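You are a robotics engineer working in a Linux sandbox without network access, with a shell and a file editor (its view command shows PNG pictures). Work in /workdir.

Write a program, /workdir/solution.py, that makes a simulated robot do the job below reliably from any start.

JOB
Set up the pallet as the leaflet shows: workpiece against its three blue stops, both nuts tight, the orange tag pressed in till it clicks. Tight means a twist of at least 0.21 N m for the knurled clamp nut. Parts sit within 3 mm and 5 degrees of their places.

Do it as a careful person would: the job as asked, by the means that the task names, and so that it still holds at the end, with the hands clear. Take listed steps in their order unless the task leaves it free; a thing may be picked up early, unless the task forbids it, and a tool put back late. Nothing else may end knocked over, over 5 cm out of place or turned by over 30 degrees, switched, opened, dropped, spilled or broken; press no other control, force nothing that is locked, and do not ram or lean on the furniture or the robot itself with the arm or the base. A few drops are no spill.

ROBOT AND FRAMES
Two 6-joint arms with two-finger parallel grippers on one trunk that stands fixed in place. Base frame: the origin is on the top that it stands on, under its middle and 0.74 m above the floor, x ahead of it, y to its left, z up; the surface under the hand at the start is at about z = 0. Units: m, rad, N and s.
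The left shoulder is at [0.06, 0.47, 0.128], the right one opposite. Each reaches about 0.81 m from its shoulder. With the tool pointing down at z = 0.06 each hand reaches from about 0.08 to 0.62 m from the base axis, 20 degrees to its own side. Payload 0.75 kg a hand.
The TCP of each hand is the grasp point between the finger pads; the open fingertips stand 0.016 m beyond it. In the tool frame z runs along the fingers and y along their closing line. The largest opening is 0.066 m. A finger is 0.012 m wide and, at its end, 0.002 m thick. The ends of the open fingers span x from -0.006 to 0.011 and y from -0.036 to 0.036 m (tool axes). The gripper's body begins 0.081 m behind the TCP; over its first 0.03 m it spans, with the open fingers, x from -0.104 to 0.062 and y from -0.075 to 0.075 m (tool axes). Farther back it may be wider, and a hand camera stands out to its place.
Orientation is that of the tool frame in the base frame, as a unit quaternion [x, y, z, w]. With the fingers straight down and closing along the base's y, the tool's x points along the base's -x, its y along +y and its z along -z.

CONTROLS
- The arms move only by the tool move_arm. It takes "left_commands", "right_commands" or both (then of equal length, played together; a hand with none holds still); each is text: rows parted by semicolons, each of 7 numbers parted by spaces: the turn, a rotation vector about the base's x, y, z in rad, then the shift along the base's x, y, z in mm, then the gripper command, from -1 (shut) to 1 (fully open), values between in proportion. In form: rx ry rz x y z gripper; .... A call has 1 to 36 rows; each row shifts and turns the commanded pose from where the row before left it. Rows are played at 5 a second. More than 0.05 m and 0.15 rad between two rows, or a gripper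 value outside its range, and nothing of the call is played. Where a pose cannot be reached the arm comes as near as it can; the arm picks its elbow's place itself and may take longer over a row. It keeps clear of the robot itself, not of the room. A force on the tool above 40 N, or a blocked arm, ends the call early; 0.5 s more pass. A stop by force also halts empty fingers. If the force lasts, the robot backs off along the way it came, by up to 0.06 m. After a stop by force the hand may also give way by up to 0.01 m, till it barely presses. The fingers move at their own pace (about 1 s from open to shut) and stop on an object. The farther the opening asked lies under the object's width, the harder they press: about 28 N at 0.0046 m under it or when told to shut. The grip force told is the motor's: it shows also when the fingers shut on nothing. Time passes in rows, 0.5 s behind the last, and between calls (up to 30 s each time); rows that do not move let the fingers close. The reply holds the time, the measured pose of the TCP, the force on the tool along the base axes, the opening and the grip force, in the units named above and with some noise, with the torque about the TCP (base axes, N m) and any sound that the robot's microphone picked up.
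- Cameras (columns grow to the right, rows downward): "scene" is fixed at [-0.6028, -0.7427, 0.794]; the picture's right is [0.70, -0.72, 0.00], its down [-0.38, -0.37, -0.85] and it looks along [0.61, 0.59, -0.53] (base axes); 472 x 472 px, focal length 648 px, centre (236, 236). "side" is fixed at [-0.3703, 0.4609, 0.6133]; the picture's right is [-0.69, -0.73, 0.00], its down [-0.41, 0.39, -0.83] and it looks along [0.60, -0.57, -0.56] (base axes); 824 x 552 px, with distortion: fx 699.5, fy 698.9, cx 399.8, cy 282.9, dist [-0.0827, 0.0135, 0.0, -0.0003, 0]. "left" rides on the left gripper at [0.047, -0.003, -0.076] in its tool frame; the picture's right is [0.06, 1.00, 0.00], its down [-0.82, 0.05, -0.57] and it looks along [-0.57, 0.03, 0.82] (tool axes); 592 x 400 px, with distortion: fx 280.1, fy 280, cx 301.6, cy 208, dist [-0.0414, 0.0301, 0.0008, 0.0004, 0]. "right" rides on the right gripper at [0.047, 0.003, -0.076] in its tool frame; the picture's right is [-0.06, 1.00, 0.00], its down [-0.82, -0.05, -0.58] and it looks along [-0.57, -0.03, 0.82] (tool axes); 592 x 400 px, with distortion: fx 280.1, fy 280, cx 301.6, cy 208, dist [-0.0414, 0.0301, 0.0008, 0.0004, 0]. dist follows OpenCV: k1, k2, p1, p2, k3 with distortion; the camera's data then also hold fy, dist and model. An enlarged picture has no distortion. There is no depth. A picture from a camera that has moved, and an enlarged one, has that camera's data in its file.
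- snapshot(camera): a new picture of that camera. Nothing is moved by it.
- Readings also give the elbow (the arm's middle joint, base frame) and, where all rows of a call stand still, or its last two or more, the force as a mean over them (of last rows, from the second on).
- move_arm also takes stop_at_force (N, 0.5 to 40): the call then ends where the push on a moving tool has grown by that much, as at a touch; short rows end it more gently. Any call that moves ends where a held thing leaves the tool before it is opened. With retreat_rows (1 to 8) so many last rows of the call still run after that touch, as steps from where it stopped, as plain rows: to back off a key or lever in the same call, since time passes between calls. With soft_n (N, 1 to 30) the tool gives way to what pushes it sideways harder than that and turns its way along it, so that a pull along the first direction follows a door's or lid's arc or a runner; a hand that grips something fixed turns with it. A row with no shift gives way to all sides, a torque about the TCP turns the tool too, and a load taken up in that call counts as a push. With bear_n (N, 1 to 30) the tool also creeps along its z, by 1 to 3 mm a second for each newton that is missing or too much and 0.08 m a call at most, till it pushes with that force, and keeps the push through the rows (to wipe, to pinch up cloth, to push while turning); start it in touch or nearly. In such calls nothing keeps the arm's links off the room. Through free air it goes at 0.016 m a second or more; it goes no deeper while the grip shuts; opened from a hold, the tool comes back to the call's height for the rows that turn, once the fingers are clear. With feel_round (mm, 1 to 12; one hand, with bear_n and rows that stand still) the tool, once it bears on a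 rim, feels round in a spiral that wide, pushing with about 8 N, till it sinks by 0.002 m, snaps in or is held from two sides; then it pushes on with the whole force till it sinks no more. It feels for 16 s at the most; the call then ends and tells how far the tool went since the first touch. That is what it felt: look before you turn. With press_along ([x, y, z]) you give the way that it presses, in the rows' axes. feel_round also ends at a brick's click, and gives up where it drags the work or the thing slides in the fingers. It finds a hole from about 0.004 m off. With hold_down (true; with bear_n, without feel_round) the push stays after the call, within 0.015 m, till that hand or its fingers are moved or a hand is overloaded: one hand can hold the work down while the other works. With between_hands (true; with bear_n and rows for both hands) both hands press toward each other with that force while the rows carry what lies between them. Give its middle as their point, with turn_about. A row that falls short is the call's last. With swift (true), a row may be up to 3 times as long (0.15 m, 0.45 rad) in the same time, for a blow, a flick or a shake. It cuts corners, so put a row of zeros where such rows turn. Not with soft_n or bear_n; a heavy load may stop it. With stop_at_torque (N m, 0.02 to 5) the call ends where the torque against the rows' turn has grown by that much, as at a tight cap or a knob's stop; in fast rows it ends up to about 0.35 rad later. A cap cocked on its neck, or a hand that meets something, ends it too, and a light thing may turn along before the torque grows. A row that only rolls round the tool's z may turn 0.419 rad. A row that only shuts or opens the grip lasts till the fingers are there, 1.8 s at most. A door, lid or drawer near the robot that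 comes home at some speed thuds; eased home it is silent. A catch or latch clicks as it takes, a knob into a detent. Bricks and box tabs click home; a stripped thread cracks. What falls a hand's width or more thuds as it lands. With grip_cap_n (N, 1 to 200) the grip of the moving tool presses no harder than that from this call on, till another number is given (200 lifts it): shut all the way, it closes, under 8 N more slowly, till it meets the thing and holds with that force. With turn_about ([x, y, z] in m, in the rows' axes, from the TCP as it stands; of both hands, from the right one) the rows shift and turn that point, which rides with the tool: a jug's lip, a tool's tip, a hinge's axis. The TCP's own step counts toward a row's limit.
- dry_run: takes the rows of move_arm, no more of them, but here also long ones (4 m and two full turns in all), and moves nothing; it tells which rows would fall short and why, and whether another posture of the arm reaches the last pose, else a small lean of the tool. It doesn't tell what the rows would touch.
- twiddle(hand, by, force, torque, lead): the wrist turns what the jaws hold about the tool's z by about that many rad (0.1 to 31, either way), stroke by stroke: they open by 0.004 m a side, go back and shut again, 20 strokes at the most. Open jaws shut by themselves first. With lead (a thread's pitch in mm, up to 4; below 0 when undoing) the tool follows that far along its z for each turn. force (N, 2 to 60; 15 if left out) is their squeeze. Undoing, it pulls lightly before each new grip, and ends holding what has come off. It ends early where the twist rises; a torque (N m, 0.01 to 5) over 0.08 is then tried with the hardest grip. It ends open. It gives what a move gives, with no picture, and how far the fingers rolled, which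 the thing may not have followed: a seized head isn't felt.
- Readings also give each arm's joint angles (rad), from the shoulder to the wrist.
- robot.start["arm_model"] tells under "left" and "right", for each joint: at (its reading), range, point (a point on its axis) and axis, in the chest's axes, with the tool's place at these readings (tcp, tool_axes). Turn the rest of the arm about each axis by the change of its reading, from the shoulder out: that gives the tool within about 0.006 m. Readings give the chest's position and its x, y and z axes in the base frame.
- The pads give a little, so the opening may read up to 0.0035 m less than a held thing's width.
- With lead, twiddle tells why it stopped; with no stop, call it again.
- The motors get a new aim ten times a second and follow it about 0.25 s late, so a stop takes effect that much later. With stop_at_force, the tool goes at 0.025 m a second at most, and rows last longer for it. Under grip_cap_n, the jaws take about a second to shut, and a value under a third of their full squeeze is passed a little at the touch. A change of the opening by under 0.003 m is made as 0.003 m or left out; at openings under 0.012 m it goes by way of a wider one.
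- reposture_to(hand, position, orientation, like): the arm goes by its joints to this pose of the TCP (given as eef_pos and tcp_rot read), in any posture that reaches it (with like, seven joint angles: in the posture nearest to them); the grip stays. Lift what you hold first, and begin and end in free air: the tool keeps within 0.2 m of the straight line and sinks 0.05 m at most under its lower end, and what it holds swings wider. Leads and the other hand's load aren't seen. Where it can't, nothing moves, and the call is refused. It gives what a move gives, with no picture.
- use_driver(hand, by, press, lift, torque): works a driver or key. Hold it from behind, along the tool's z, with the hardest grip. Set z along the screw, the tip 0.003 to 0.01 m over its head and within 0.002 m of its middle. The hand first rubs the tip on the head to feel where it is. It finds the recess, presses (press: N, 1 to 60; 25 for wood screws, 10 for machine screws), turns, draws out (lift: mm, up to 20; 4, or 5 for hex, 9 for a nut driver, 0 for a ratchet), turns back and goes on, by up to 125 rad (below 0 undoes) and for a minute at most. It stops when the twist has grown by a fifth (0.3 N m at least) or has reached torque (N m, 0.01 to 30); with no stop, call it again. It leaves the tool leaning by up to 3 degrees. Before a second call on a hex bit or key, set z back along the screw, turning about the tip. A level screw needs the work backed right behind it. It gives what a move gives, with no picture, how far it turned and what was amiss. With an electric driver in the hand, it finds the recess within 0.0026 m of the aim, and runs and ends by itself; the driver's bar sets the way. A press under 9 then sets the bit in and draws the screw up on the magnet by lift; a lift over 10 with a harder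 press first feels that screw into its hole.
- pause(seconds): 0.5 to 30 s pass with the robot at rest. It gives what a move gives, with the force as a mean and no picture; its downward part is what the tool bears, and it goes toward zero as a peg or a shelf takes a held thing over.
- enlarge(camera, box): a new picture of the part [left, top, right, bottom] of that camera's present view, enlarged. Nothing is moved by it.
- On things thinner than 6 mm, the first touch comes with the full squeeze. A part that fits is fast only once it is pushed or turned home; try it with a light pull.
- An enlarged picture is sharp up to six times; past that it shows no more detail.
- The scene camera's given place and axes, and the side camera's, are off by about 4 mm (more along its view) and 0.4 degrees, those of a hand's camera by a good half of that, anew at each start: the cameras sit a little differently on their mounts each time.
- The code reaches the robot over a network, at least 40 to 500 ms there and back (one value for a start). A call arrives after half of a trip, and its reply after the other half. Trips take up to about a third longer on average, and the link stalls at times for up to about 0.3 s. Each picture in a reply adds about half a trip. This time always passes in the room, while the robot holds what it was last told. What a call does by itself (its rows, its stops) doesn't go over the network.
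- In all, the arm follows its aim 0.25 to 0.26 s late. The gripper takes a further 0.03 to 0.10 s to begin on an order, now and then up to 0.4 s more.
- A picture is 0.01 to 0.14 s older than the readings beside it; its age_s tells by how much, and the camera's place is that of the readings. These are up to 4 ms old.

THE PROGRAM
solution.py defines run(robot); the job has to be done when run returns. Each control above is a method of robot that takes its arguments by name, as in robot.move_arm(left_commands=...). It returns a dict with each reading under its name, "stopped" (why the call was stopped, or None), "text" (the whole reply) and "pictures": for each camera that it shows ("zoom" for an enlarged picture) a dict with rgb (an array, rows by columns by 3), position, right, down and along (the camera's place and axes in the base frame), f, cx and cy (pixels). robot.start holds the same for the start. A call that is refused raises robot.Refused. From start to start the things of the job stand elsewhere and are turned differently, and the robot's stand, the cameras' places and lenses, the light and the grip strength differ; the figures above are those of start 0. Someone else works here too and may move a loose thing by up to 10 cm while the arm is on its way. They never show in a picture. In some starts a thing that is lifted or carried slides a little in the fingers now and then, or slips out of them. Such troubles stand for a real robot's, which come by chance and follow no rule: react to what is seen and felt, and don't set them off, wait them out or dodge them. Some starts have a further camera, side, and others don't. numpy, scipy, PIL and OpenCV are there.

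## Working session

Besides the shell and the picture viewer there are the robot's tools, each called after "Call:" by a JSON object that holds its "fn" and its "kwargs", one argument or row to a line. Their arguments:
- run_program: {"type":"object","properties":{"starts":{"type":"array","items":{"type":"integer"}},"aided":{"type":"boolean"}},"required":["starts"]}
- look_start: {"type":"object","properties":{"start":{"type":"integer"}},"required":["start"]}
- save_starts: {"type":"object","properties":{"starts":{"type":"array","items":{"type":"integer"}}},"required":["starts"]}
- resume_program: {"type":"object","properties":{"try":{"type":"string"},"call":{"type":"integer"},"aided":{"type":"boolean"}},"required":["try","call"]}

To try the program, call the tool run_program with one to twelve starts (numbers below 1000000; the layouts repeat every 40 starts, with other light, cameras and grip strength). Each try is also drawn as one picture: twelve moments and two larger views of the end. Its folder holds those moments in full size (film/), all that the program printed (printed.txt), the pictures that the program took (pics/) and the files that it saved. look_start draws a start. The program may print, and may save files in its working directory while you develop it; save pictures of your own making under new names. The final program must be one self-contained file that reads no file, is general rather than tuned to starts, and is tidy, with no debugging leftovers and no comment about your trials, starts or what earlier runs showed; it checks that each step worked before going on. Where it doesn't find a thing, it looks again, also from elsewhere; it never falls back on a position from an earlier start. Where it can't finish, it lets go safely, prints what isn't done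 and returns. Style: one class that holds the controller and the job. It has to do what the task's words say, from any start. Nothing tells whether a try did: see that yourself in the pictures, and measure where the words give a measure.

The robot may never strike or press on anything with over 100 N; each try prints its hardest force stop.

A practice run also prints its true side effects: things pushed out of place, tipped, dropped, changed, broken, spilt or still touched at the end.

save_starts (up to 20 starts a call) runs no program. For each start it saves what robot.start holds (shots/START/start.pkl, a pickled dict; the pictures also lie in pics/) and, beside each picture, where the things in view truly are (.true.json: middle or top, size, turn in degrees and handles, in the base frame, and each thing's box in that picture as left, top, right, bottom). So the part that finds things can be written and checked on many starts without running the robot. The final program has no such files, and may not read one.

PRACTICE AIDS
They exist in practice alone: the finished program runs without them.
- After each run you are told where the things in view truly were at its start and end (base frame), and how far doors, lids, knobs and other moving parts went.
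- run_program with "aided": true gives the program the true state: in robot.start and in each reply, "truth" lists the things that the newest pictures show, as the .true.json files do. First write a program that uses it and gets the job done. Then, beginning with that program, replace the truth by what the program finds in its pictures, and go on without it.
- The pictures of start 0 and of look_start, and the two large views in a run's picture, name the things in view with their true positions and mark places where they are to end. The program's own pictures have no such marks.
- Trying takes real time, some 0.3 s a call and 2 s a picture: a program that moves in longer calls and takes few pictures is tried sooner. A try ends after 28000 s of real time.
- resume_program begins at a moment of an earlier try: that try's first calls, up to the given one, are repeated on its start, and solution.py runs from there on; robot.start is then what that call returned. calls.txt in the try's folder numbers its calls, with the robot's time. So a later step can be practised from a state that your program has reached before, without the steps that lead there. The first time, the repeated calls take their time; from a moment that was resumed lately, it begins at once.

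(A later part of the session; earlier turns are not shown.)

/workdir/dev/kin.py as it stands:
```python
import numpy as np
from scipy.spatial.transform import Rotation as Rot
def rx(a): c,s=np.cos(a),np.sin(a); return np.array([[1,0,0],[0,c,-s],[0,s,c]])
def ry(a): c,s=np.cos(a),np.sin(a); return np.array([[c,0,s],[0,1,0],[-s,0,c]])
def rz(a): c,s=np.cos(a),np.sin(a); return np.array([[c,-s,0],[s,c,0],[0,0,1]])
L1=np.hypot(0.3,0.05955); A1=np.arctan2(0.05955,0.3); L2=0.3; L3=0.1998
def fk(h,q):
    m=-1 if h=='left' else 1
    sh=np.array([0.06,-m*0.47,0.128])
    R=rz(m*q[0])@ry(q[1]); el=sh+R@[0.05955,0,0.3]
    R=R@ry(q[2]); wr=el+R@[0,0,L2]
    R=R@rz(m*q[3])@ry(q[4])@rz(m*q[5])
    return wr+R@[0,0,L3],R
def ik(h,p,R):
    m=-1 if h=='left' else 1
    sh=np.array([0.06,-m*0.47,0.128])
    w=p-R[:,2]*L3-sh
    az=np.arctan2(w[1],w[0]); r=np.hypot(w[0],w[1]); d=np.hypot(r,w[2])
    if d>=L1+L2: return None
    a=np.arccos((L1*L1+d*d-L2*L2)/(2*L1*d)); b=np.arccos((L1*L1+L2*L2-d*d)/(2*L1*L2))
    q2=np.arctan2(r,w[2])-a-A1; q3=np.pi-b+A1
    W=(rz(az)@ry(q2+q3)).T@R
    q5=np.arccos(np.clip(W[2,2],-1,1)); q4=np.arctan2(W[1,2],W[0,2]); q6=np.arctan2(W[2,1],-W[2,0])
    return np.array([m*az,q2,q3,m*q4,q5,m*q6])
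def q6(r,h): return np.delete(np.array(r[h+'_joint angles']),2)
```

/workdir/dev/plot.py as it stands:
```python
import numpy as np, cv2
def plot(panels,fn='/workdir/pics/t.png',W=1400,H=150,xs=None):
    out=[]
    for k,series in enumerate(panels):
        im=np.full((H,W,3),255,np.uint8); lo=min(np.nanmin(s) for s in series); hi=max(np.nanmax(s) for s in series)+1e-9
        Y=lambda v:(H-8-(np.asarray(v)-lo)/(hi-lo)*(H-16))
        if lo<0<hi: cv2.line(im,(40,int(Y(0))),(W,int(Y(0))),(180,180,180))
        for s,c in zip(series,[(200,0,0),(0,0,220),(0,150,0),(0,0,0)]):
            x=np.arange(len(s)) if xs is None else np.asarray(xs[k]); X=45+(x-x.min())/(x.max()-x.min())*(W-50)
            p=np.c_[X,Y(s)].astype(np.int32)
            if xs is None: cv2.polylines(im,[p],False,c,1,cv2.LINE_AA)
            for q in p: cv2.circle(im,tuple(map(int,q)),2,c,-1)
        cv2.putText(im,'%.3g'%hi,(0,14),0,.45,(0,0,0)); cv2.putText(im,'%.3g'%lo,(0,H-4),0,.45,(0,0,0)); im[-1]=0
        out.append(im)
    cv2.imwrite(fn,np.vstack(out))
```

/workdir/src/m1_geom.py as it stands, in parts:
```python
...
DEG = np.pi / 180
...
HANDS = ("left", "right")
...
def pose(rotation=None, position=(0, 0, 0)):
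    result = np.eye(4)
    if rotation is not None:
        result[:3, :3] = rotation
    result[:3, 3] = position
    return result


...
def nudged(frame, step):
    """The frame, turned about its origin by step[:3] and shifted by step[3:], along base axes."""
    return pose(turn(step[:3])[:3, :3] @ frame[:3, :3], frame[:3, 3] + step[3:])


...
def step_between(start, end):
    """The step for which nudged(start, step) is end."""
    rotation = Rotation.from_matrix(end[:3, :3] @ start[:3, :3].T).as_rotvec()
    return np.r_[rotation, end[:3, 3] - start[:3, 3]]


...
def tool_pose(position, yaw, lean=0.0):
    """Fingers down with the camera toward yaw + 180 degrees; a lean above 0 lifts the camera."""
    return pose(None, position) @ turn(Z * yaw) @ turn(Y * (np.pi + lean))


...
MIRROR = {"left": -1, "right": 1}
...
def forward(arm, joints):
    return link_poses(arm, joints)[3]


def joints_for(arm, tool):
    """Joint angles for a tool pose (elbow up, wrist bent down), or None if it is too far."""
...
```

```bash
cd /workdir
python3 - <<'EOF'
import cv2,numpy as np,glob,pickle,sys
np.set_printoptions(precision=1,suppress=True,linewidth=200)
for s in (1,2):
  L=pickle.load(open(f'runs/009_start{s}/log.pkl','rb'))
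  print([(r['h'][0],r['n'],np.round(np.linalg.norm(r['s'][:3])*57,1).item(),np.round(r['s'][3:]*1000,1).tolist()) for t,r in L if t=='err'])
ims=[]
for s in (0,1,2,3,5,7,8,11,15,18,23,29):
    L=pickle.load(open(f'runs/009_start{s}/log.pkl','rb'))
    P=[c for t,r in L for k,c in r['pictures'].items() if k=='left']
    ims.append(P[0]['rgb'][:260,:,::-1])
cv2.imwrite('pics/t.png',np.vstack([np.hstack(ims[i:i+3]) for i in (0,3,6,9)]))
EOF
```

```text
[('l', 12, 1.4, [0.0, 2.2, 4.9]), ('r', 12, 0.7, [-0.7, -2.6, 2.4]), ('l', 3, 0.6, [-2.9, -0.5, -1.8]), ('r', 3, 0.6, [-2.6, -0.6, 0.2]), ('l', 2, 0.4, [-1.4, -1.2, -1.0]), ('r', 2, 0.4, [-0.7, 4.3, -3.0]), ('l', 3, 0.6, [4.6, 0.6, 1.3]), ('r', 3, 0.5, [3.2, -2.3, -1.0]), ('l', 3, 0.5, [-4.8, -1.8, -3.1]), ('r', 3, 0.8, [-1.7, 0.0, 1.6]), ('l', 2, 0.7, [4.6, 3.2, -3.6]), ('l', 1, 0.6, [-3.6, -1.8, 0.4]), ('l', 6, 0.5, [4.8, 3.4, 7.5]), ('r', 6, 0.7, [-3.7, -0.3, -1.0]), ('r', 2, 0.7, [4.7, -2.1, -1.7]), ('r', 1, 0.9, [-3.9, 1.8, 1.9])]
[('l', 12, 1.4, [-0.5, 1.2, 5.4]), ('r', 12, 0.9, [-1.3, -3.0, 1.9]), ('l', 3, 0.7, [-3.5, 0.1, -0.4]), ('r', 3, 0.8, [-1.8, -0.4, 0.6]), ('l', 3, 0.4, [1.0, -2.9, -0.4]), ('r', 3, 0.4, [0.3, 3.5, -3.1]), ('l', 3, 0.4, [4.5, 1.8, -0.6]), ('r', 3, 0.8, [1.6, -0.5, 0.8]), ('l', 3, 0.5, [-7.1, 0.2, -5.2]), ('r', 3, 0.8, [-4.4, -2.1, 1.9]), ('l', 2, 0.6, [3.4, -0.4, -1.9]), ('l', 1, 0.7, [-4.7, -1.1, 0.1]), ('l', 6, 0.5, [3.9, 7.1, 6.3]), ('r', 6, 0.6, [-4.1, 1.2, -7.3]), ('r', 2, 0.5, [5.5, -0.6, 0.3]), ('r', 1, 0.7, [-3.8, 1.0, 0.9])]
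```

View /workdir/pics/t.png

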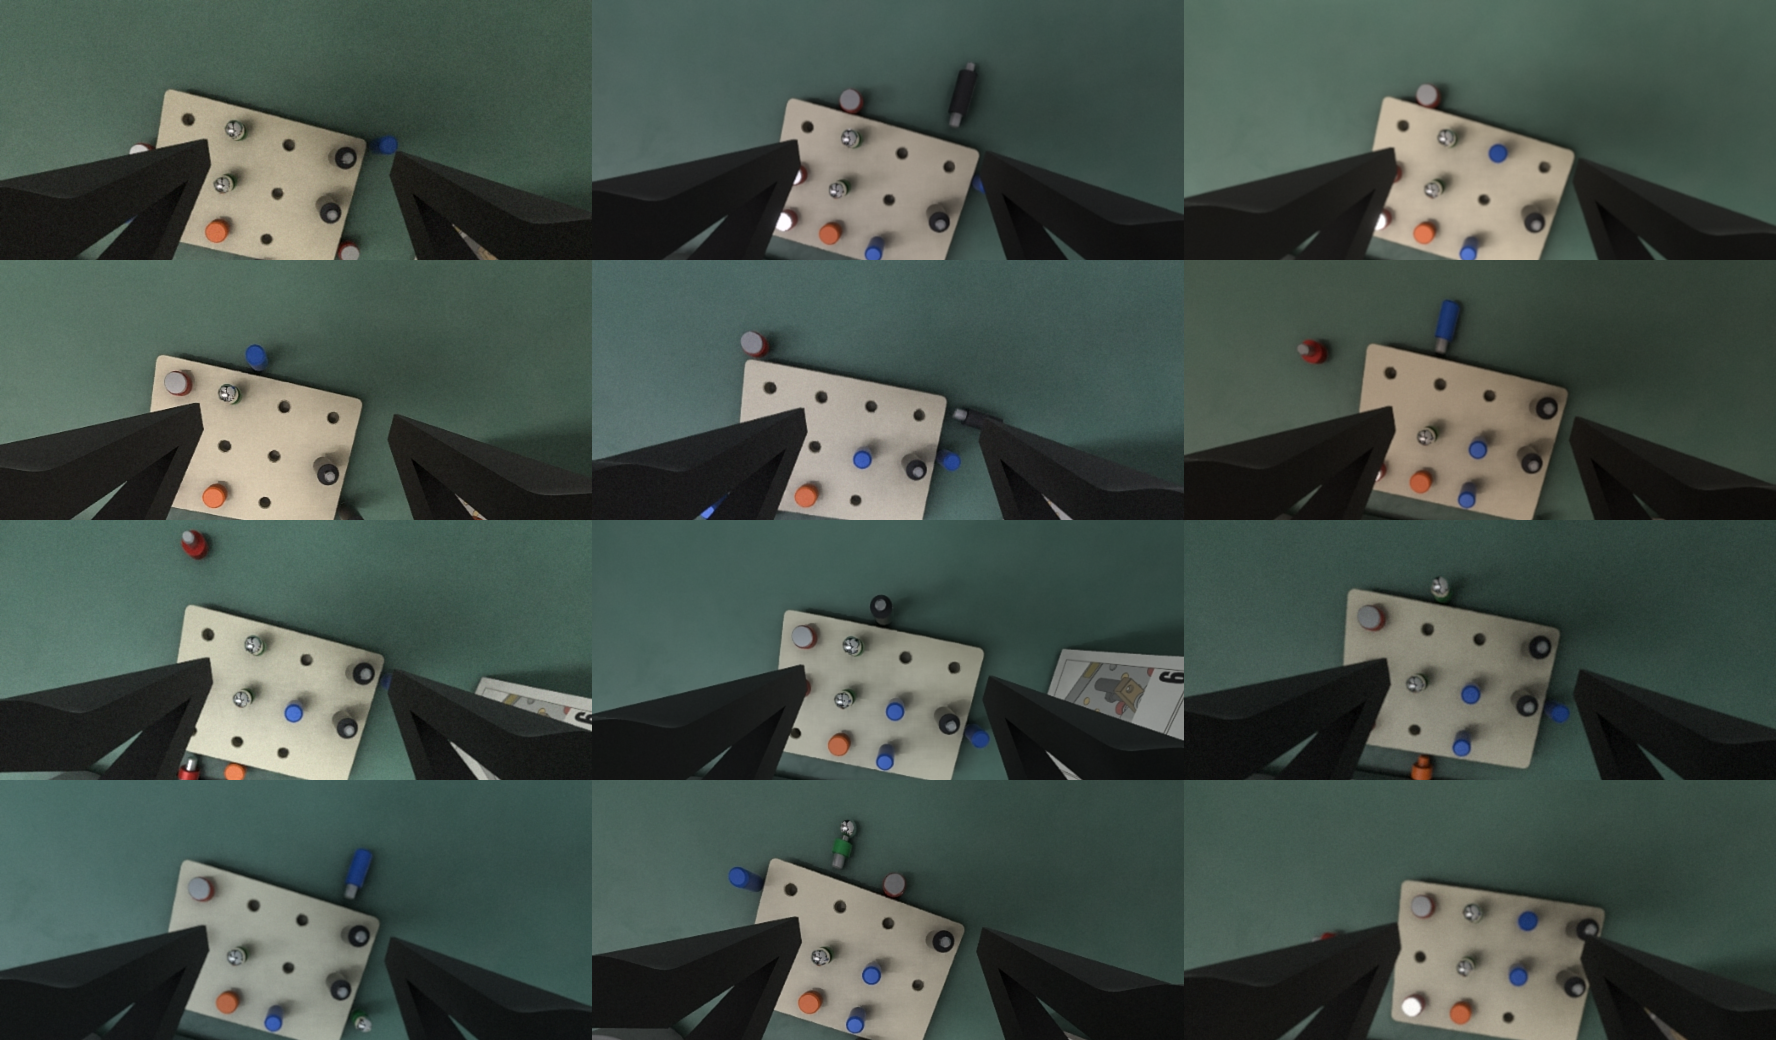

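```bash
cd /workdir; cat > dev/t_fric.py <<'EOF'
import pickle, time
def run(robot):
    r=robot.start; log=[]; arms={}; rng=np.random.default_rng(1)
    def meas(h): return pose(Rotation.from_quat(r[h+'_tcp_rot']).as_matrix(),r[h+'_eef_pos'])
    def q(h): return np.delete(r[h+'_joint angles'],2)
    for h in HANDS:
        arms[h]=SimpleNamespace(shoulder=np.array([.06,-MIRROR[h]*.47,.128]),mirror=MIRROR[h],cmd=meas(h))
    def play(C,tag):
        nonlocal r
        kw={}; q0={h:q(h) for h in C}; c0={h:joints_for(arms[h],arms[h].cmd) for h in C}
        for h in C:
            a=arms[h]; rows=[]
            for c in C[h]:
                s=step_between(a.cmd,c); a.cmd=c
                rows.append(' '.join('%.6f'%v for v in np.r_[s[:3],s[3:]*1000,1]))
            kw[h+'_commands']=';'.join(rows)
        r=robot.move_arm(**kw)
        if r['stopped']: print(r['stopped'])
        for h in C: log.append(dict(h=h,tag=tag,q0=q0[h],q1=q(h),c0=c0[h],c=[joints_for(arms[h],c) for c in C[h]],T=meas(h),C=C[h][-1],F=np.r_[r[h+'_ft_force'],r[h+'_ft_torque']]))
    for i in range(36):
        T={h:tool_pose(np.array([.2,-MIRROR[h]*.15,.16])+rng.uniform(-1,1,3)*[.04,.03,.03],(MIRROR[h]*50+rng.uniform(-25,25))*DEG,rng.uniform(0,15)*DEG) for h in HANDS}
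        D={h:step_between(arms[h].cmd,T[h]) for h in HANDS}
        n=int(np.ceil(max(max(np.linalg.norm(d[3:])/.035,np.linalg.norm(d[:3])/.12) for d in D.values())))
        w=[1]*n+([],[.4,.1],[.5,.2,.06,.02])[i%3]; w=np.cumsum(w)/np.sum(w)
        play({h:[nudged(arms[h].cmd,D[h]*k) for k in w] for h in HANDS},'big%d'%(i%3))
        for k in range(3):
            play({h:[forward(arms[h],q(h)+rng.uniform(-1,1,6)*[.014,.024,.024,.018,.012,.012])]*(1+k%2) for h in HANDS},'small%d'%(k%2))
    pickle.dump(log,open('log.pkl','wb'))
EOF
cat src/m1_geom.py dev/t_fric.py > solution.py
```

```text
(no output)
```

Call:
{"fn": "run_program", "kwargs": {
  "starts": [1,7]
}}

```text
start 1: the program ran to its end; ended at 168 s after 144 calls; force stops 0; side effects: none; picture: runs/010_start1/film.png
truly, at the start (base frame, m): grid pallet middle [0.145, -0.04, 0.047], turned -90.0 degrees; rest pad middle [0.14, 0.254, 0.013], turned 175.0 degrees; rest pad middle [0.106, 0.175, 0.022], turned -90.0 degrees; rest pad middle [0.106, 0.129, 0.022], turned -90.0 degrees; stop pin middle [0.278, 0.215, 0.022], turned 4.0 degrees; stop pin middle [0.203, 0.097, 0.022], turned 154.0 degrees; stop pin middle [0.198, 0.129, 0.031], turned -90.0 degrees; heel post middle [0.237, 0.287, 0.009], turned -179.0 degrees; heel post middle [0.244, 0.175, 0.038], turned -90.0 degrees; datum ball middle [0.152, 0.221, 0.031], turned -90.0 degrees; datum ball middle [0.152, 0.175, 0.031], turned -90.0 degrees; aluminium workpiece middle [0.246, -0.303, 0.025], turned -104.0 degrees; strap clamp middle [0.155, -0.26, 0.019], turned -104.0 degrees; thick washer middle [0.096, -0.212, 0.023], turned -104.0 degrees; strap clamp middle [0.146, -0.298, 0.019], turned -104.0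 degrees; thick washer middle [0.071, -0.313, 0.023], turned -104.0 degrees
truly, at the end (base frame, m): grid pallet middle [0.145, -0.04, 0.047], turned -90.0 degrees; rest pad middle [0.14, 0.254, 0.013], turned 175.0 degrees; rest pad middle [0.106, 0.175, 0.022], turned -90.0 degrees; rest pad middle [0.106, 0.129, 0.022], turned -90.0 degrees; stop pin middle [0.278, 0.215, 0.022], turned 4.0 degrees; stop pin middle [0.203, 0.097, 0.022], turned 154.0 degrees; stop pin middle [0.198, 0.129, 0.031], turned -90.0 degrees; heel post middle [0.237, 0.287, 0.009], turned -179.0 degrees; heel post middle [0.244, 0.175, 0.038], turned -90.0 degrees; datum ball middle [0.152, 0.221, 0.031], turned -90.0 degrees; datum ball middle [0.152, 0.175, 0.031], turned -90.0 degrees; aluminium workpiece middle [0.246, -0.303, 0.025], turned -104.0 degrees; strap clamp middle [0.155, -0.26, 0.019], turned -104.0 degrees; thick washer middle [0.096, -0.212, 0.023], turned -104.0 degrees; strap clamp middle [0.146, -0.298, 0.019], turned -104.0 degrees; thick washer middle [0.071, -0.313, 0.023], turned -104.0 degrees

start 7: the program ran to its end; ended at 158 s after 144 calls; force stops 0; side effects: none; picture: runs/010_start7/film.png
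truly, at the start (base frame, m): grid pallet middle [0.145, -0.04, 0.047], turned -90.0 degrees; rest pad middle [0.03, 0.224, 0.013], turned -10.0 degrees; rest pad middle [0.027, 0.118, 0.013], turned 84.0 degrees; rest pad middle [0.106, 0.129, 0.022], turned -90.0 degrees; stop pin middle [0.146, 0.271, 0.008], turned -3.0 degrees; stop pin middle [0.198, 0.175, 0.031], turned -90.0 degrees; stop pin middle [0.198, 0.129, 0.031], turned -90.0 degrees; heel post middle [0.244, 0.221, 0.038], turned -90.0 degrees; heel post middle [0.244, 0.175, 0.038], turned -90.0 degrees; datum ball middle [0.277, 0.101, 0.022], turned -102.0 degrees; datum ball middle [0.152, 0.175, 0.031], turned -90.0 degrees; aluminium workpiece middle [0.263, -0.282, 0.025], turned -102.0 degrees; strap clamp middle [0.171, -0.241, 0.019], turned -102.0 degrees; thick washer middle [0.11, -0.195, 0.023], turned -102.0 degrees; strap clamp middle [0.162, -0.28, 0.019], turned -102.0 degrees; thick washer middle [0.088, -0.297, 0.023], turned -102.0 degrees
truly, at the end (base frame, m): grid pallet middle [0.145, -0.04, 0.047], turned -90.0 degrees; rest pad middle [0.03, 0.224, 0.013], turned -10.0 degrees; rest pad middle [0.027, 0.118, 0.013], turned 84.0 degrees; rest pad middle [0.106, 0.129, 0.022], turned -90.0 degrees; stop pin middle [0.146, 0.271, 0.008], turned -3.0 degrees; stop pin middle [0.198, 0.175, 0.031], turned -90.0 degrees; stop pin middle [0.198, 0.129, 0.031], turned -90.0 degrees; heel post middle [0.244, 0.221, 0.038], turned -90.0 degrees; heel post middle [0.244, 0.175, 0.038], turned -90.0 degrees; datum ball middle [0.277, 0.101, 0.022], turned -102.0 degrees; datum ball middle [0.152, 0.175, 0.031], turned -90.0 degrees; aluminium workpiece middle [0.263, -0.282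, 0.025], turned -102.0 degrees; strap clamp middle [0.171, -0.241, 0.019], turned -102.0 degrees; thick washer middle [0.11, -0.195, 0.023], turned -102.0 degrees; strap clamp middle [0.162, -0.28, 0.019], turned -102.0 degrees; thick washer middle [0.088, -0.297, 0.023], turned -102.0 degrees
```

```bash
cd /workdir; cat > dev/a5.py <<'EOF'
import sys; sys.path.insert(0,'/workdir/dev')
from plot import *
import pickle,cv2
np.set_printoptions(precision=1,suppress=True,linewidth=200)
ims=[]
for s in (1,7):
  L=pickle.load(open(f'runs/010_start{s}/log.pkl','rb'))
  for h in ('left','right'):
    S=[l for l in L if l['h']==h and l['tag'][:5]=='small']
    x=np.array([l['c'][-1]-l['q0'] for l in S])*1000; y=np.array([l['q1']-l['q0'] for l in S])*1000
    plot([[y[:,j]] for j in range(6)],W=400,H=150,xs=[x[:,j] for j in range(6)]); ims.append(cv2.imread('pics/t.png'))
    for t in ('big0','big1','big2'):
        B=[l for l in L if l['h']==h and l['tag']==t]
        e=np.array([l['c'][-1]-l['q1'] for l in B])*1000; sg=np.sign([l['c'][-1]-l['c0'] for l in B])
        fit=np.array([np.linalg.lstsq(np.c_[np.ones(len(B)),sg[:,j]],e[:,j],rcond=None)[0] for j in range(6)])
        print(s,h,t,'bias',fit[:,0],'W',fit[:,1],'res',(e-fit[:,0]-fit[:,1]*sg).std(0))
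cv2.imwrite('pics/t.png',np.hstack(ims))
EOF
python3 dev/a5.py
```

```text
1 left big0 bias [  8.3  10.4  -2.3 -12.8 -10.5   7.8] W [ 2.3  6.2 10.   5.5  2.5  4.5] res [2.5 4.6 5.6 4.3 6.3 5.5]
1 left big1 bias [  7.5   8.3  -3.5 -14.2 -11.6   7. ] W [ 6.   8.3  6.2  2.4 -0.1  6.2] res [3.6 4.2 6.  5.1 4.7 3.2]
1 left big2 bias [  7.2   8.8  -4.1 -12.3  -8.7   6.6] W [6.6 7.6 9.  2.5 1.2 3.4] res [2.3 5.5 5.8 4.5 5.2 4. ]
1 right big0 bias [ 5.5  6.5 -7.7 -7.2 -2.4  5.7] W [3.3 6.5 7.1 5.2 3.9 3.8] res [2.7 7.5 3.9 4.4 2.4 2.4]
1 right big1 bias [ 5.5  4.1 -9.  -6.9 -1.2  5.1] W [ 3.5  9.  10.2  2.6  2.9  5.2] res [2.5 4.5 2.7 3.3 3.1 4.5]
1 right big2 bias [ 4.6  4.2 -8.9 -5.2  0.4  5.1] W [ 5.  10.8  9.6  4.9  3.4  4.4] res [3.7 3.7 5.7 3.6 5.6 4. ]
7 left big0 bias [  9.2   8.   -2.9 -14.1  -9.9   7.2] W [3.2 7.6 9.6 4.5 2.9 4.9] res [2.5 4.1 5.6 4.7 4.9 5.5]
7 left big1 bias [  9.1  11.3  -1.  -15.  -11.7   7.6] W [6.3 2.5 7.7 1.6 0.7 7.8] res [3.6 6.4 6.3 3.5 6.5 3.6]
7 left big2 bias [  9.7   8.5  -0.9 -14.5 -10.5   8.1] W [8.2 9.3 9.5 4.7 2.8 5.1] res [2.5 3.8 4.4 3.  5.  4.5]
7 right big0 bias [  6.8  -2.1   6.5 -10.9 -10.1   7.4] W [5.1 8.1 7.9 5.1 3.8 4.6] res [3.2 5.  6.9 5.  6.2 5.4]
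7 right big1 bias [  7.6   0.7   2.  -12.4  -7.2   8. ] W [ 6.3  8.   8.2  2.3 -0.6  5.4] res [2.1 3.5 5.3 3.5 4.8 3.5]
7 right big2 bias [ 5.3  0.8  1.4 -9.7 -5.9  7.9] W [ 5.3 10.1 10.7  4.2  3.9  4.3] res [2.9 2.9 4.5 3.2 5.  3.9]
```

View /workdir/pics/t.png

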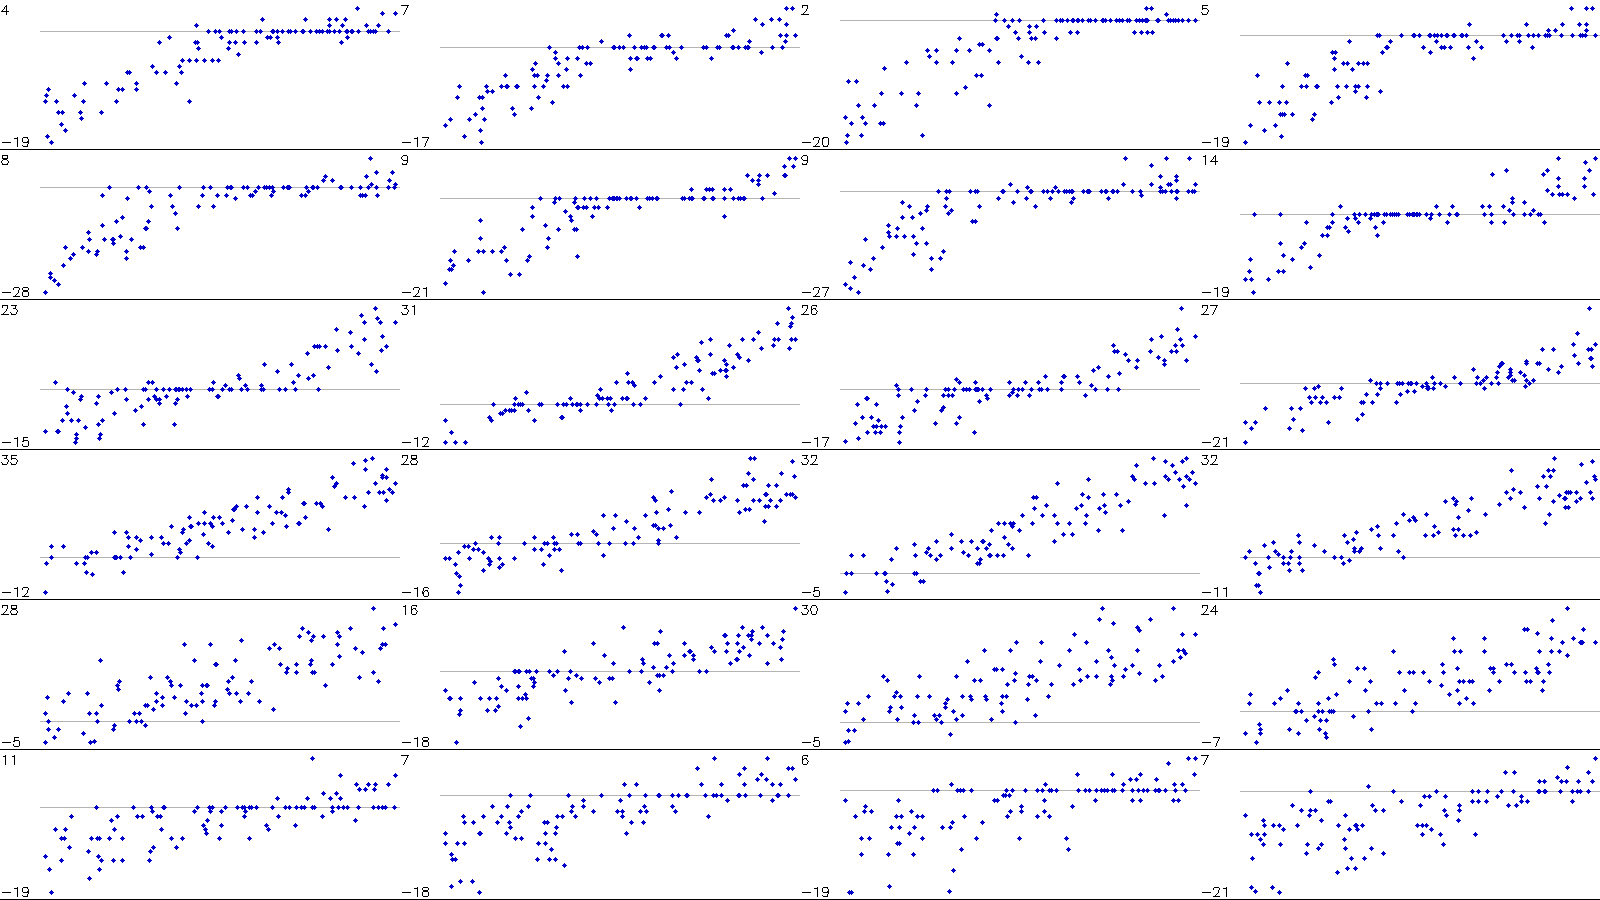

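```bash
cd /workdir; ls; cat src/m1_geom.py
```

```text
dev
pics
runs
shots
solution.py
src
start0
"""Set up a grid pallet as its leaflet shows, with two arms and their hand cameras."""
from types import SimpleNamespace

import cv2
import numpy as np
from scipy.spatial import ConvexHull
from scipy.spatial.transform import Rotation

MM = 0.001
DEG = np.pi / 180
X, Y, Z = np.eye(3)
HANDS = ("left", "right")


# ---------------------------------------------------------------- poses (4 x 4 matrices)

def pose(rotation=None, position=(0, 0, 0)):
    result = np.eye(4)
    if rotation is not None:
        result[:3, :3] = rotation
    result[:3, 3] = position
    return result


def shift(x=0.0, y=0.0, z=0.0):
    return pose(None, (x, y, z))


def turn(vector):
    return pose(cv2.Rodrigues(np.asarray(vector, float))[0])


def inverse(frame):
    return pose(frame[:3, :3].T, -frame[:3, :3].T @ frame[:3, 3])


def carry(frame, points):
    return np.asarray(points) @ frame[:3, :3].T + frame[:3, 3]


def unit(vector):
    return vector / (np.linalg.norm(vector, axis=-1, keepdims=True) + 1e-12)


def nudged(frame, step):
    """The frame, turned about its origin by step[:3] and shifted by step[3:], along base axes."""
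    return pose(turn(step[:3])[:3, :3] @ frame[:3, :3], frame[:3, 3] + step[3:])


def raised(frame, height):
    return shift(z=height) @ frame


def step_between(start, end):
    """The step for which nudged(start, step) is end."""
    rotation = Rotation.from_matrix(end[:3, :3] @ start[:3, :3].T).as_rotvec()
    return np.r_[rotation, end[:3, 3] - start[:3, 3]]


def flat_pose(x, y, z, yaw):
    return shift(x, y, z) @ turn(Z * yaw)


def yaw_of(frame):
    return np.arctan2(frame[1, 0], frame[0, 0])


def wrapped(angle):
    return (angle + np.pi) % (2 * np.pi) - np.pi


def axis_pose(position, axis):
    """Some pose whose z runs along the axis."""
    side = unit(np.cross(Z if abs(axis[2]) < 0.9 else Y, axis))
    return pose(np.array([side, np.cross(axis, side), axis]).T, position)


def tool_pose(position, yaw, lean=0.0):
    """Fingers down with the camera toward yaw + 180 degrees; a lean above 0 lifts the camera."""
    return pose(None, position) @ turn(Z * yaw) @ turn(Y * (np.pi + lean))


# ---------------------------------------------------------------- the arms

ELBOW_OFFSET, UPPER_ARM, FOREARM, WRIST_TO_TCP = 0.05955, 0.3, 0.3, 0.1998
MIRROR = {"left": -1, "right": 1}
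JOINT_PLAY = np.array([6.0, 11.0, 11.0, 7.0, 3.0, 5.0]) * 1e-3


def link_poses(arm, joints):
    """Poses of the upper arm, the forearm, the wrist and the tool."""
    upper = pose(None, arm.shoulder) @ turn(Z * arm.mirror * joints[0]) @ turn(Y * joints[1])
    fore = upper @ shift(ELBOW_OFFSET, 0, UPPER_ARM) @ turn(Y * joints[2])
    wrist = fore @ shift(z=FOREARM) @ turn(Z * arm.mirror * joints[3]) @ turn(Y * joints[4])
    return upper, fore, wrist, wrist @ turn(Z * arm.mirror * joints[5]) @ shift(z=WRIST_TO_TCP)


def forward(arm, joints):
    return link_poses(arm, joints)[3]


def joints_for(arm, tool):
    """Joint angles for a tool pose (elbow up, wrist bent down), or None if it is too far."""
    wrist = tool[:3, 3] - tool[:3, 2] * WRIST_TO_TCP - arm.shoulder
    upper, bend = np.hypot(ELBOW_OFFSET, UPPER_ARM), np.arctan2(ELBOW_OFFSET, UPPER_ARM)
    reach = np.linalg.norm(wrist)
    if not 0.05 < reach < upper + FOREARM:
        return None
    waist = np.arctan2(wrist[1], wrist[0])
    shoulder = (np.arctan2(np.hypot(wrist[0], wrist[1]), wrist[2]) - bend
                - np.arccos((upper ** 2 + reach ** 2 - FOREARM ** 2) / (2 * upper * reach)))
    elbow = np.pi + bend - np.arccos((upper ** 2 + FOREARM ** 2 - reach ** 2) / (2 * upper * FOREARM))
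    rest = (turn(Z * waist) @ turn(Y * (shoulder + elbow)))[:3, :3].T @ tool[:3, :3]
    return np.array([arm.mirror * waist, shoulder, elbow,
                     arm.mirror * np.arctan2(rest[1, 2], rest[0, 2]),
                     np.arccos(np.clip(rest[2, 2], -1, 1)),
                     arm.mirror * np.arctan2(rest[2, 1], -rest[2, 0])])
```

```bash
cd /workdir; ls dev runs; cat dev/base0.py; cat dev/t_fric.py; cat dev/a1.py
```

```text
dev:
a1.py
a2.py
a3.py
a4.py
a5.py
base0.py
kin.py
plot.py
t_fric.py
t_survey.py

runs:
002_start1
004_start0
005_start0
006_start1
006_start2
007_start1
008_start0
009_start0
009_start1
009_start11
009_start15
009_start18
009_start2
009_start23
009_start29
009_start3
009_start5
009_start7
009_start8
010_start1
010_start7
import numpy as np, pickle, os
from scipy.spatial.transform import Rotation as Rot
DOWN=np.array([[-1.,0,0],[0,1,0],[0,0,-1]])
def Rz(a): return Rot.from_rotvec([0,0,np.radians(a)]).as_matrix()
def Ry(a): return Rot.from_rotvec([0,np.radians(a),0]).as_matrix()
def Rx(a): return Rot.from_rotvec([np.radians(a),0,0]).as_matrix()
class X:
    def __init__(s,robot):
        s.robot=robot; s.r=robot.start; s.log=[]
        s.cmd={h:s.pose(h) for h in('left','right')}
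        s.g={'left':1.,'right':1.}
    def pose(s,h):
        return np.array(s.r[h+'_eef_pos']),Rot.from_quat(s.r[h+'_tcp_rot']).as_matrix()
    def rec(s,tag,r):
        s.r=r if 'left_eef_pos' in r else s.r
        s.log.append((tag,r)); return r
    def go(s,h,p,R=None,g=None,step=0.04,**kw):
        p0,R0=s.cmd[h]; p=np.array(p,float)
        if R is None: R=R0
        if g is not None: s.g[h]=g
        rv=Rot.from_matrix(R@R0.T).as_rotvec(); d=p-p0
        n=max(1,int(np.ceil(max(np.linalg.norm(d)/step,np.linalg.norm(rv)/0.14))))
        row=' '.join('%.5f'%v for v in list(rv/n)+list(d/n*1000)+[s.g[h]])
        r=s.robot.move_arm(**{h+'_commands':';'.join([row]*n)},**kw)
        s.cmd[h]=(p,R); s.rec('go',r)
        q,Q=s.pose(h)
        print(h,'cmd',np.round(p*1000,1),'err',np.round((q-p)*1000,1),np.round(np.degrees(Rot.from_matrix(Q@R.T).as_rotvec()),1),'F',r[h+'_ft_force'],r['stopped'],list(r['pictures']),'t',r['clock'])
        return r
    def snap(s,c): return s.rec('snap',s.robot.snapshot(camera=c))
    def zoom(s,c,b): return s.rec('zoom',s.robot.enlarge(camera=c,box=b))
    def save(s): pickle.dump(s.log,open('log.pkl','wb'))
import pickle, time
def run(robot):
    r=robot.start; log=[]; arms={}; rng=np.random.default_rng(1)
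    def meas(h): return pose(Rotation.from_quat(r[h+'_tcp_rot']).as_matrix(),r[h+'_eef_pos'])
    def q(h): return np.delete(r[h+'_joint angles'],2)
    for h in HANDS:
        arms[h]=SimpleNamespace(shoulder=np.array([.06,-MIRROR[h]*.47,.128]),mirror=MIRROR[h],cmd=meas(h))
    def play(C,tag):
        nonlocal r
        kw={}; q0={h:q(h) for h in C}; c0={h:joints_for(arms[h],arms[h].cmd) for h in C}
        for h in C:
            a=arms[h]; rows=[]
            for c in C[h]:
                s=step_between(a.cmd,c); a.cmd=c
                rows.append(' '.join('%.6f'%v for v in np.r_[s[:3],s[3:]*1000,1]))
            kw[h+'_commands']=';'.join(rows)
        r=robot.move_arm(**kw)
        if r['stopped']: print(r['stopped'])
        for h in C: log.append(dict(h=h,tag=tag,q0=q0[h],q1=q(h),c0=c0[h],c=[joints_for(arms[h],c) for c in C[h]],T=meas(h),C=C[h][-1],F=np.r_[r[h+'_ft_force'],r[h+'_ft_torque']]))
    for i in range(36):
        T={h:tool_pose(np.array([.2,-MIRROR[h]*.15,.16])+rng.uniform(-1,1,3)*[.04,.03,.03],(MIRROR[h]*50+rng.uniform(-25,25))*DEG,rng.uniform(0,15)*DEG) for h in HANDS}
        D={h:step_between(arms[h].cmd,T[h]) for h in HANDS}
        n=int(np.ceil(max(max(np.linalg.norm(d[3:])/.035,np.linalg.norm(d[:3])/.12) for d in D.values())))
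        w=[1]*n+([],[.4,.1],[.5,.2,.06,.02])[i%3]; w=np.cumsum(w)/np.sum(w)
        play({h:[nudged(arms[h].cmd,D[h]*k) for k in w] for h in HANDS},'big%d'%(i%3))
        for k in range(3):
            play({h:[forward(arms[h],q(h)+rng.uniform(-1,1,6)*[.014,.024,.024,.018,.012,.012])]*(1+k%2) for h in HANDS},'small%d'%(k%2))
    pickle.dump(log,open('log.pkl','wb'))
import sys; sys.path.insert(0,'/workdir/dev')
from kin import *
import pickle, cv2
np.set_printoptions(precision=2,suppress=True,linewidth=200)
PAT=["o.ooo.o","..S.S..","..o.o..",".o.o.o.","o.o.o.o"]
# pallet frame: X along columns (to the right seen from the label), Y along rows
G={c:np.array([[(j-3)*.03,(i-2)*.03,0] for i in range(5) for j in range(7) if PAT[i][j]==c]) for c in 'o.S'}
def KD(c): return np.array([[c['f'],0,c['cx']],[0,c.get('fy',c['f']),c['cy']],[0,0,1]]),np.array(c.get('dist',[0]*5),float)
def plugs(c):
    im=cv2.GaussianBlur(c['rgb'].astype(np.float32),(0,0),0.7)
    y=((im[...,0]+im[...,1])/2-im[...,2])/(im.mean(2)+15)
    m=((y>0.33)&(im[...,0]>im[...,1])).astype(np.uint8)
    n,lab,st,ce=cv2.connectedComponentsWithStats(m)
    out=[]
    for k in range(1,n):
        if 25<st[k,4]<700 and st[k,4]>0.62*st[k,2]*st[k,3]:
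            mk=cv2.dilate((lab==k).astype(np.uint8),np.ones((3,3)))>0
            w=np.clip((im[...,0]+im[...,1])/2-im[...,2],0,None)*mk; w=np.minimum(w,0.7*np.median(w[lab==k]))
            v,u=np.nonzero(mk); out.append([np.average(u,weights=w[mk]),np.average(v,weights=w[mk])])
    return np.array(out)
def pnp(c,Rp,tp):
    K,D=KD(c); uv=plugs(c); Rc=np.array([c['right'],c['down'],c['along']]).T
    n=cv2.undistortPoints(uv[:,None],K,D)[:,0]; d=np.c_[n,np.ones(len(n))]@Rc.T
    w=c['position']+d*((tp[2]-c['position'][2])/d[:,2])[:,None]
    P=G['.']@Rp.T+tp
    best=None
    for a in w:
        for b in P:
            if np.linalg.norm(a-b)>0.04: continue
            for s in (0.94,1,1.06):
              for an in (-.06,0,.06):
                w2=(w-a)@rz(an).T*s+b
                D2=np.linalg.norm(w2[:,None]-P[None],axis=2); sc=np.maximum(0,1-D2.min(1)/0.008).sum()
                if best is None or sc>best[0]: best=(sc,D2)
    D2=best[1]; ok=D2.min(1)<0.008; idx=D2.argmin(1)
    rv=cv2.Rodrigues(Rc.T)[0]; tv=(-Rc.T@c['position']).reshape(3,1)
    for it in range(4):
        _,rv,tv=cv2.solvePnP(P[idx[ok]],uv[ok],K,D,rv,tv,True)
        pr=cv2.projectPoints(P,rv,tv,K,D)[0][:,0]
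        D2=np.linalg.norm(uv[:,None]-pr[None],axis=2); idx=D2.argmin(1); ok=D2.min(1)<(4,2,1,0.8)[it]
    R=cv2.Rodrigues(rv)[0].T; t=-R@tv[:,0]
    return R,t,ok.sum(),np.sqrt((D2.min(1)[ok]**2).mean()),P[idx[ok]],uv[ok]
def views(run):
    L=pickle.load(open(run+'/log.pkl','rb')); last=None
    for t,r in L:
        if t=='go': last=r
        else:
            for k,c in r['pictures'].items(): yield k,c,last
if __name__=='__main__':
  for run in sys.argv[1:]:
    for h,c,r in views(run):
        if h=='zoom': continue
        try: R,t,n,e,_,_=pnp(c,rz(-np.pi/2),np.array([.145,-.04,.02]))
        except Exception as ex: continue
        if n<8: continue
        Rc=np.array([c['right'],c['down'],c['along']]).T
        p,Rt=fk(h,q6(r,h)); dR=R@Rc.T
        tcp=t+dR@(p-c['position'])
        print(h[0],n,'%.2f'%e,'q',q6(r,h),'cam',(t-c['position'])*1000,'tcp',(tcp-p)*1000,'rot',np.degrees(Rot.from_matrix(dR).as_rotvec()),'tool',Rt.T@np.degrees(Rot.from_matrix(dR).as_rotvec()))
```

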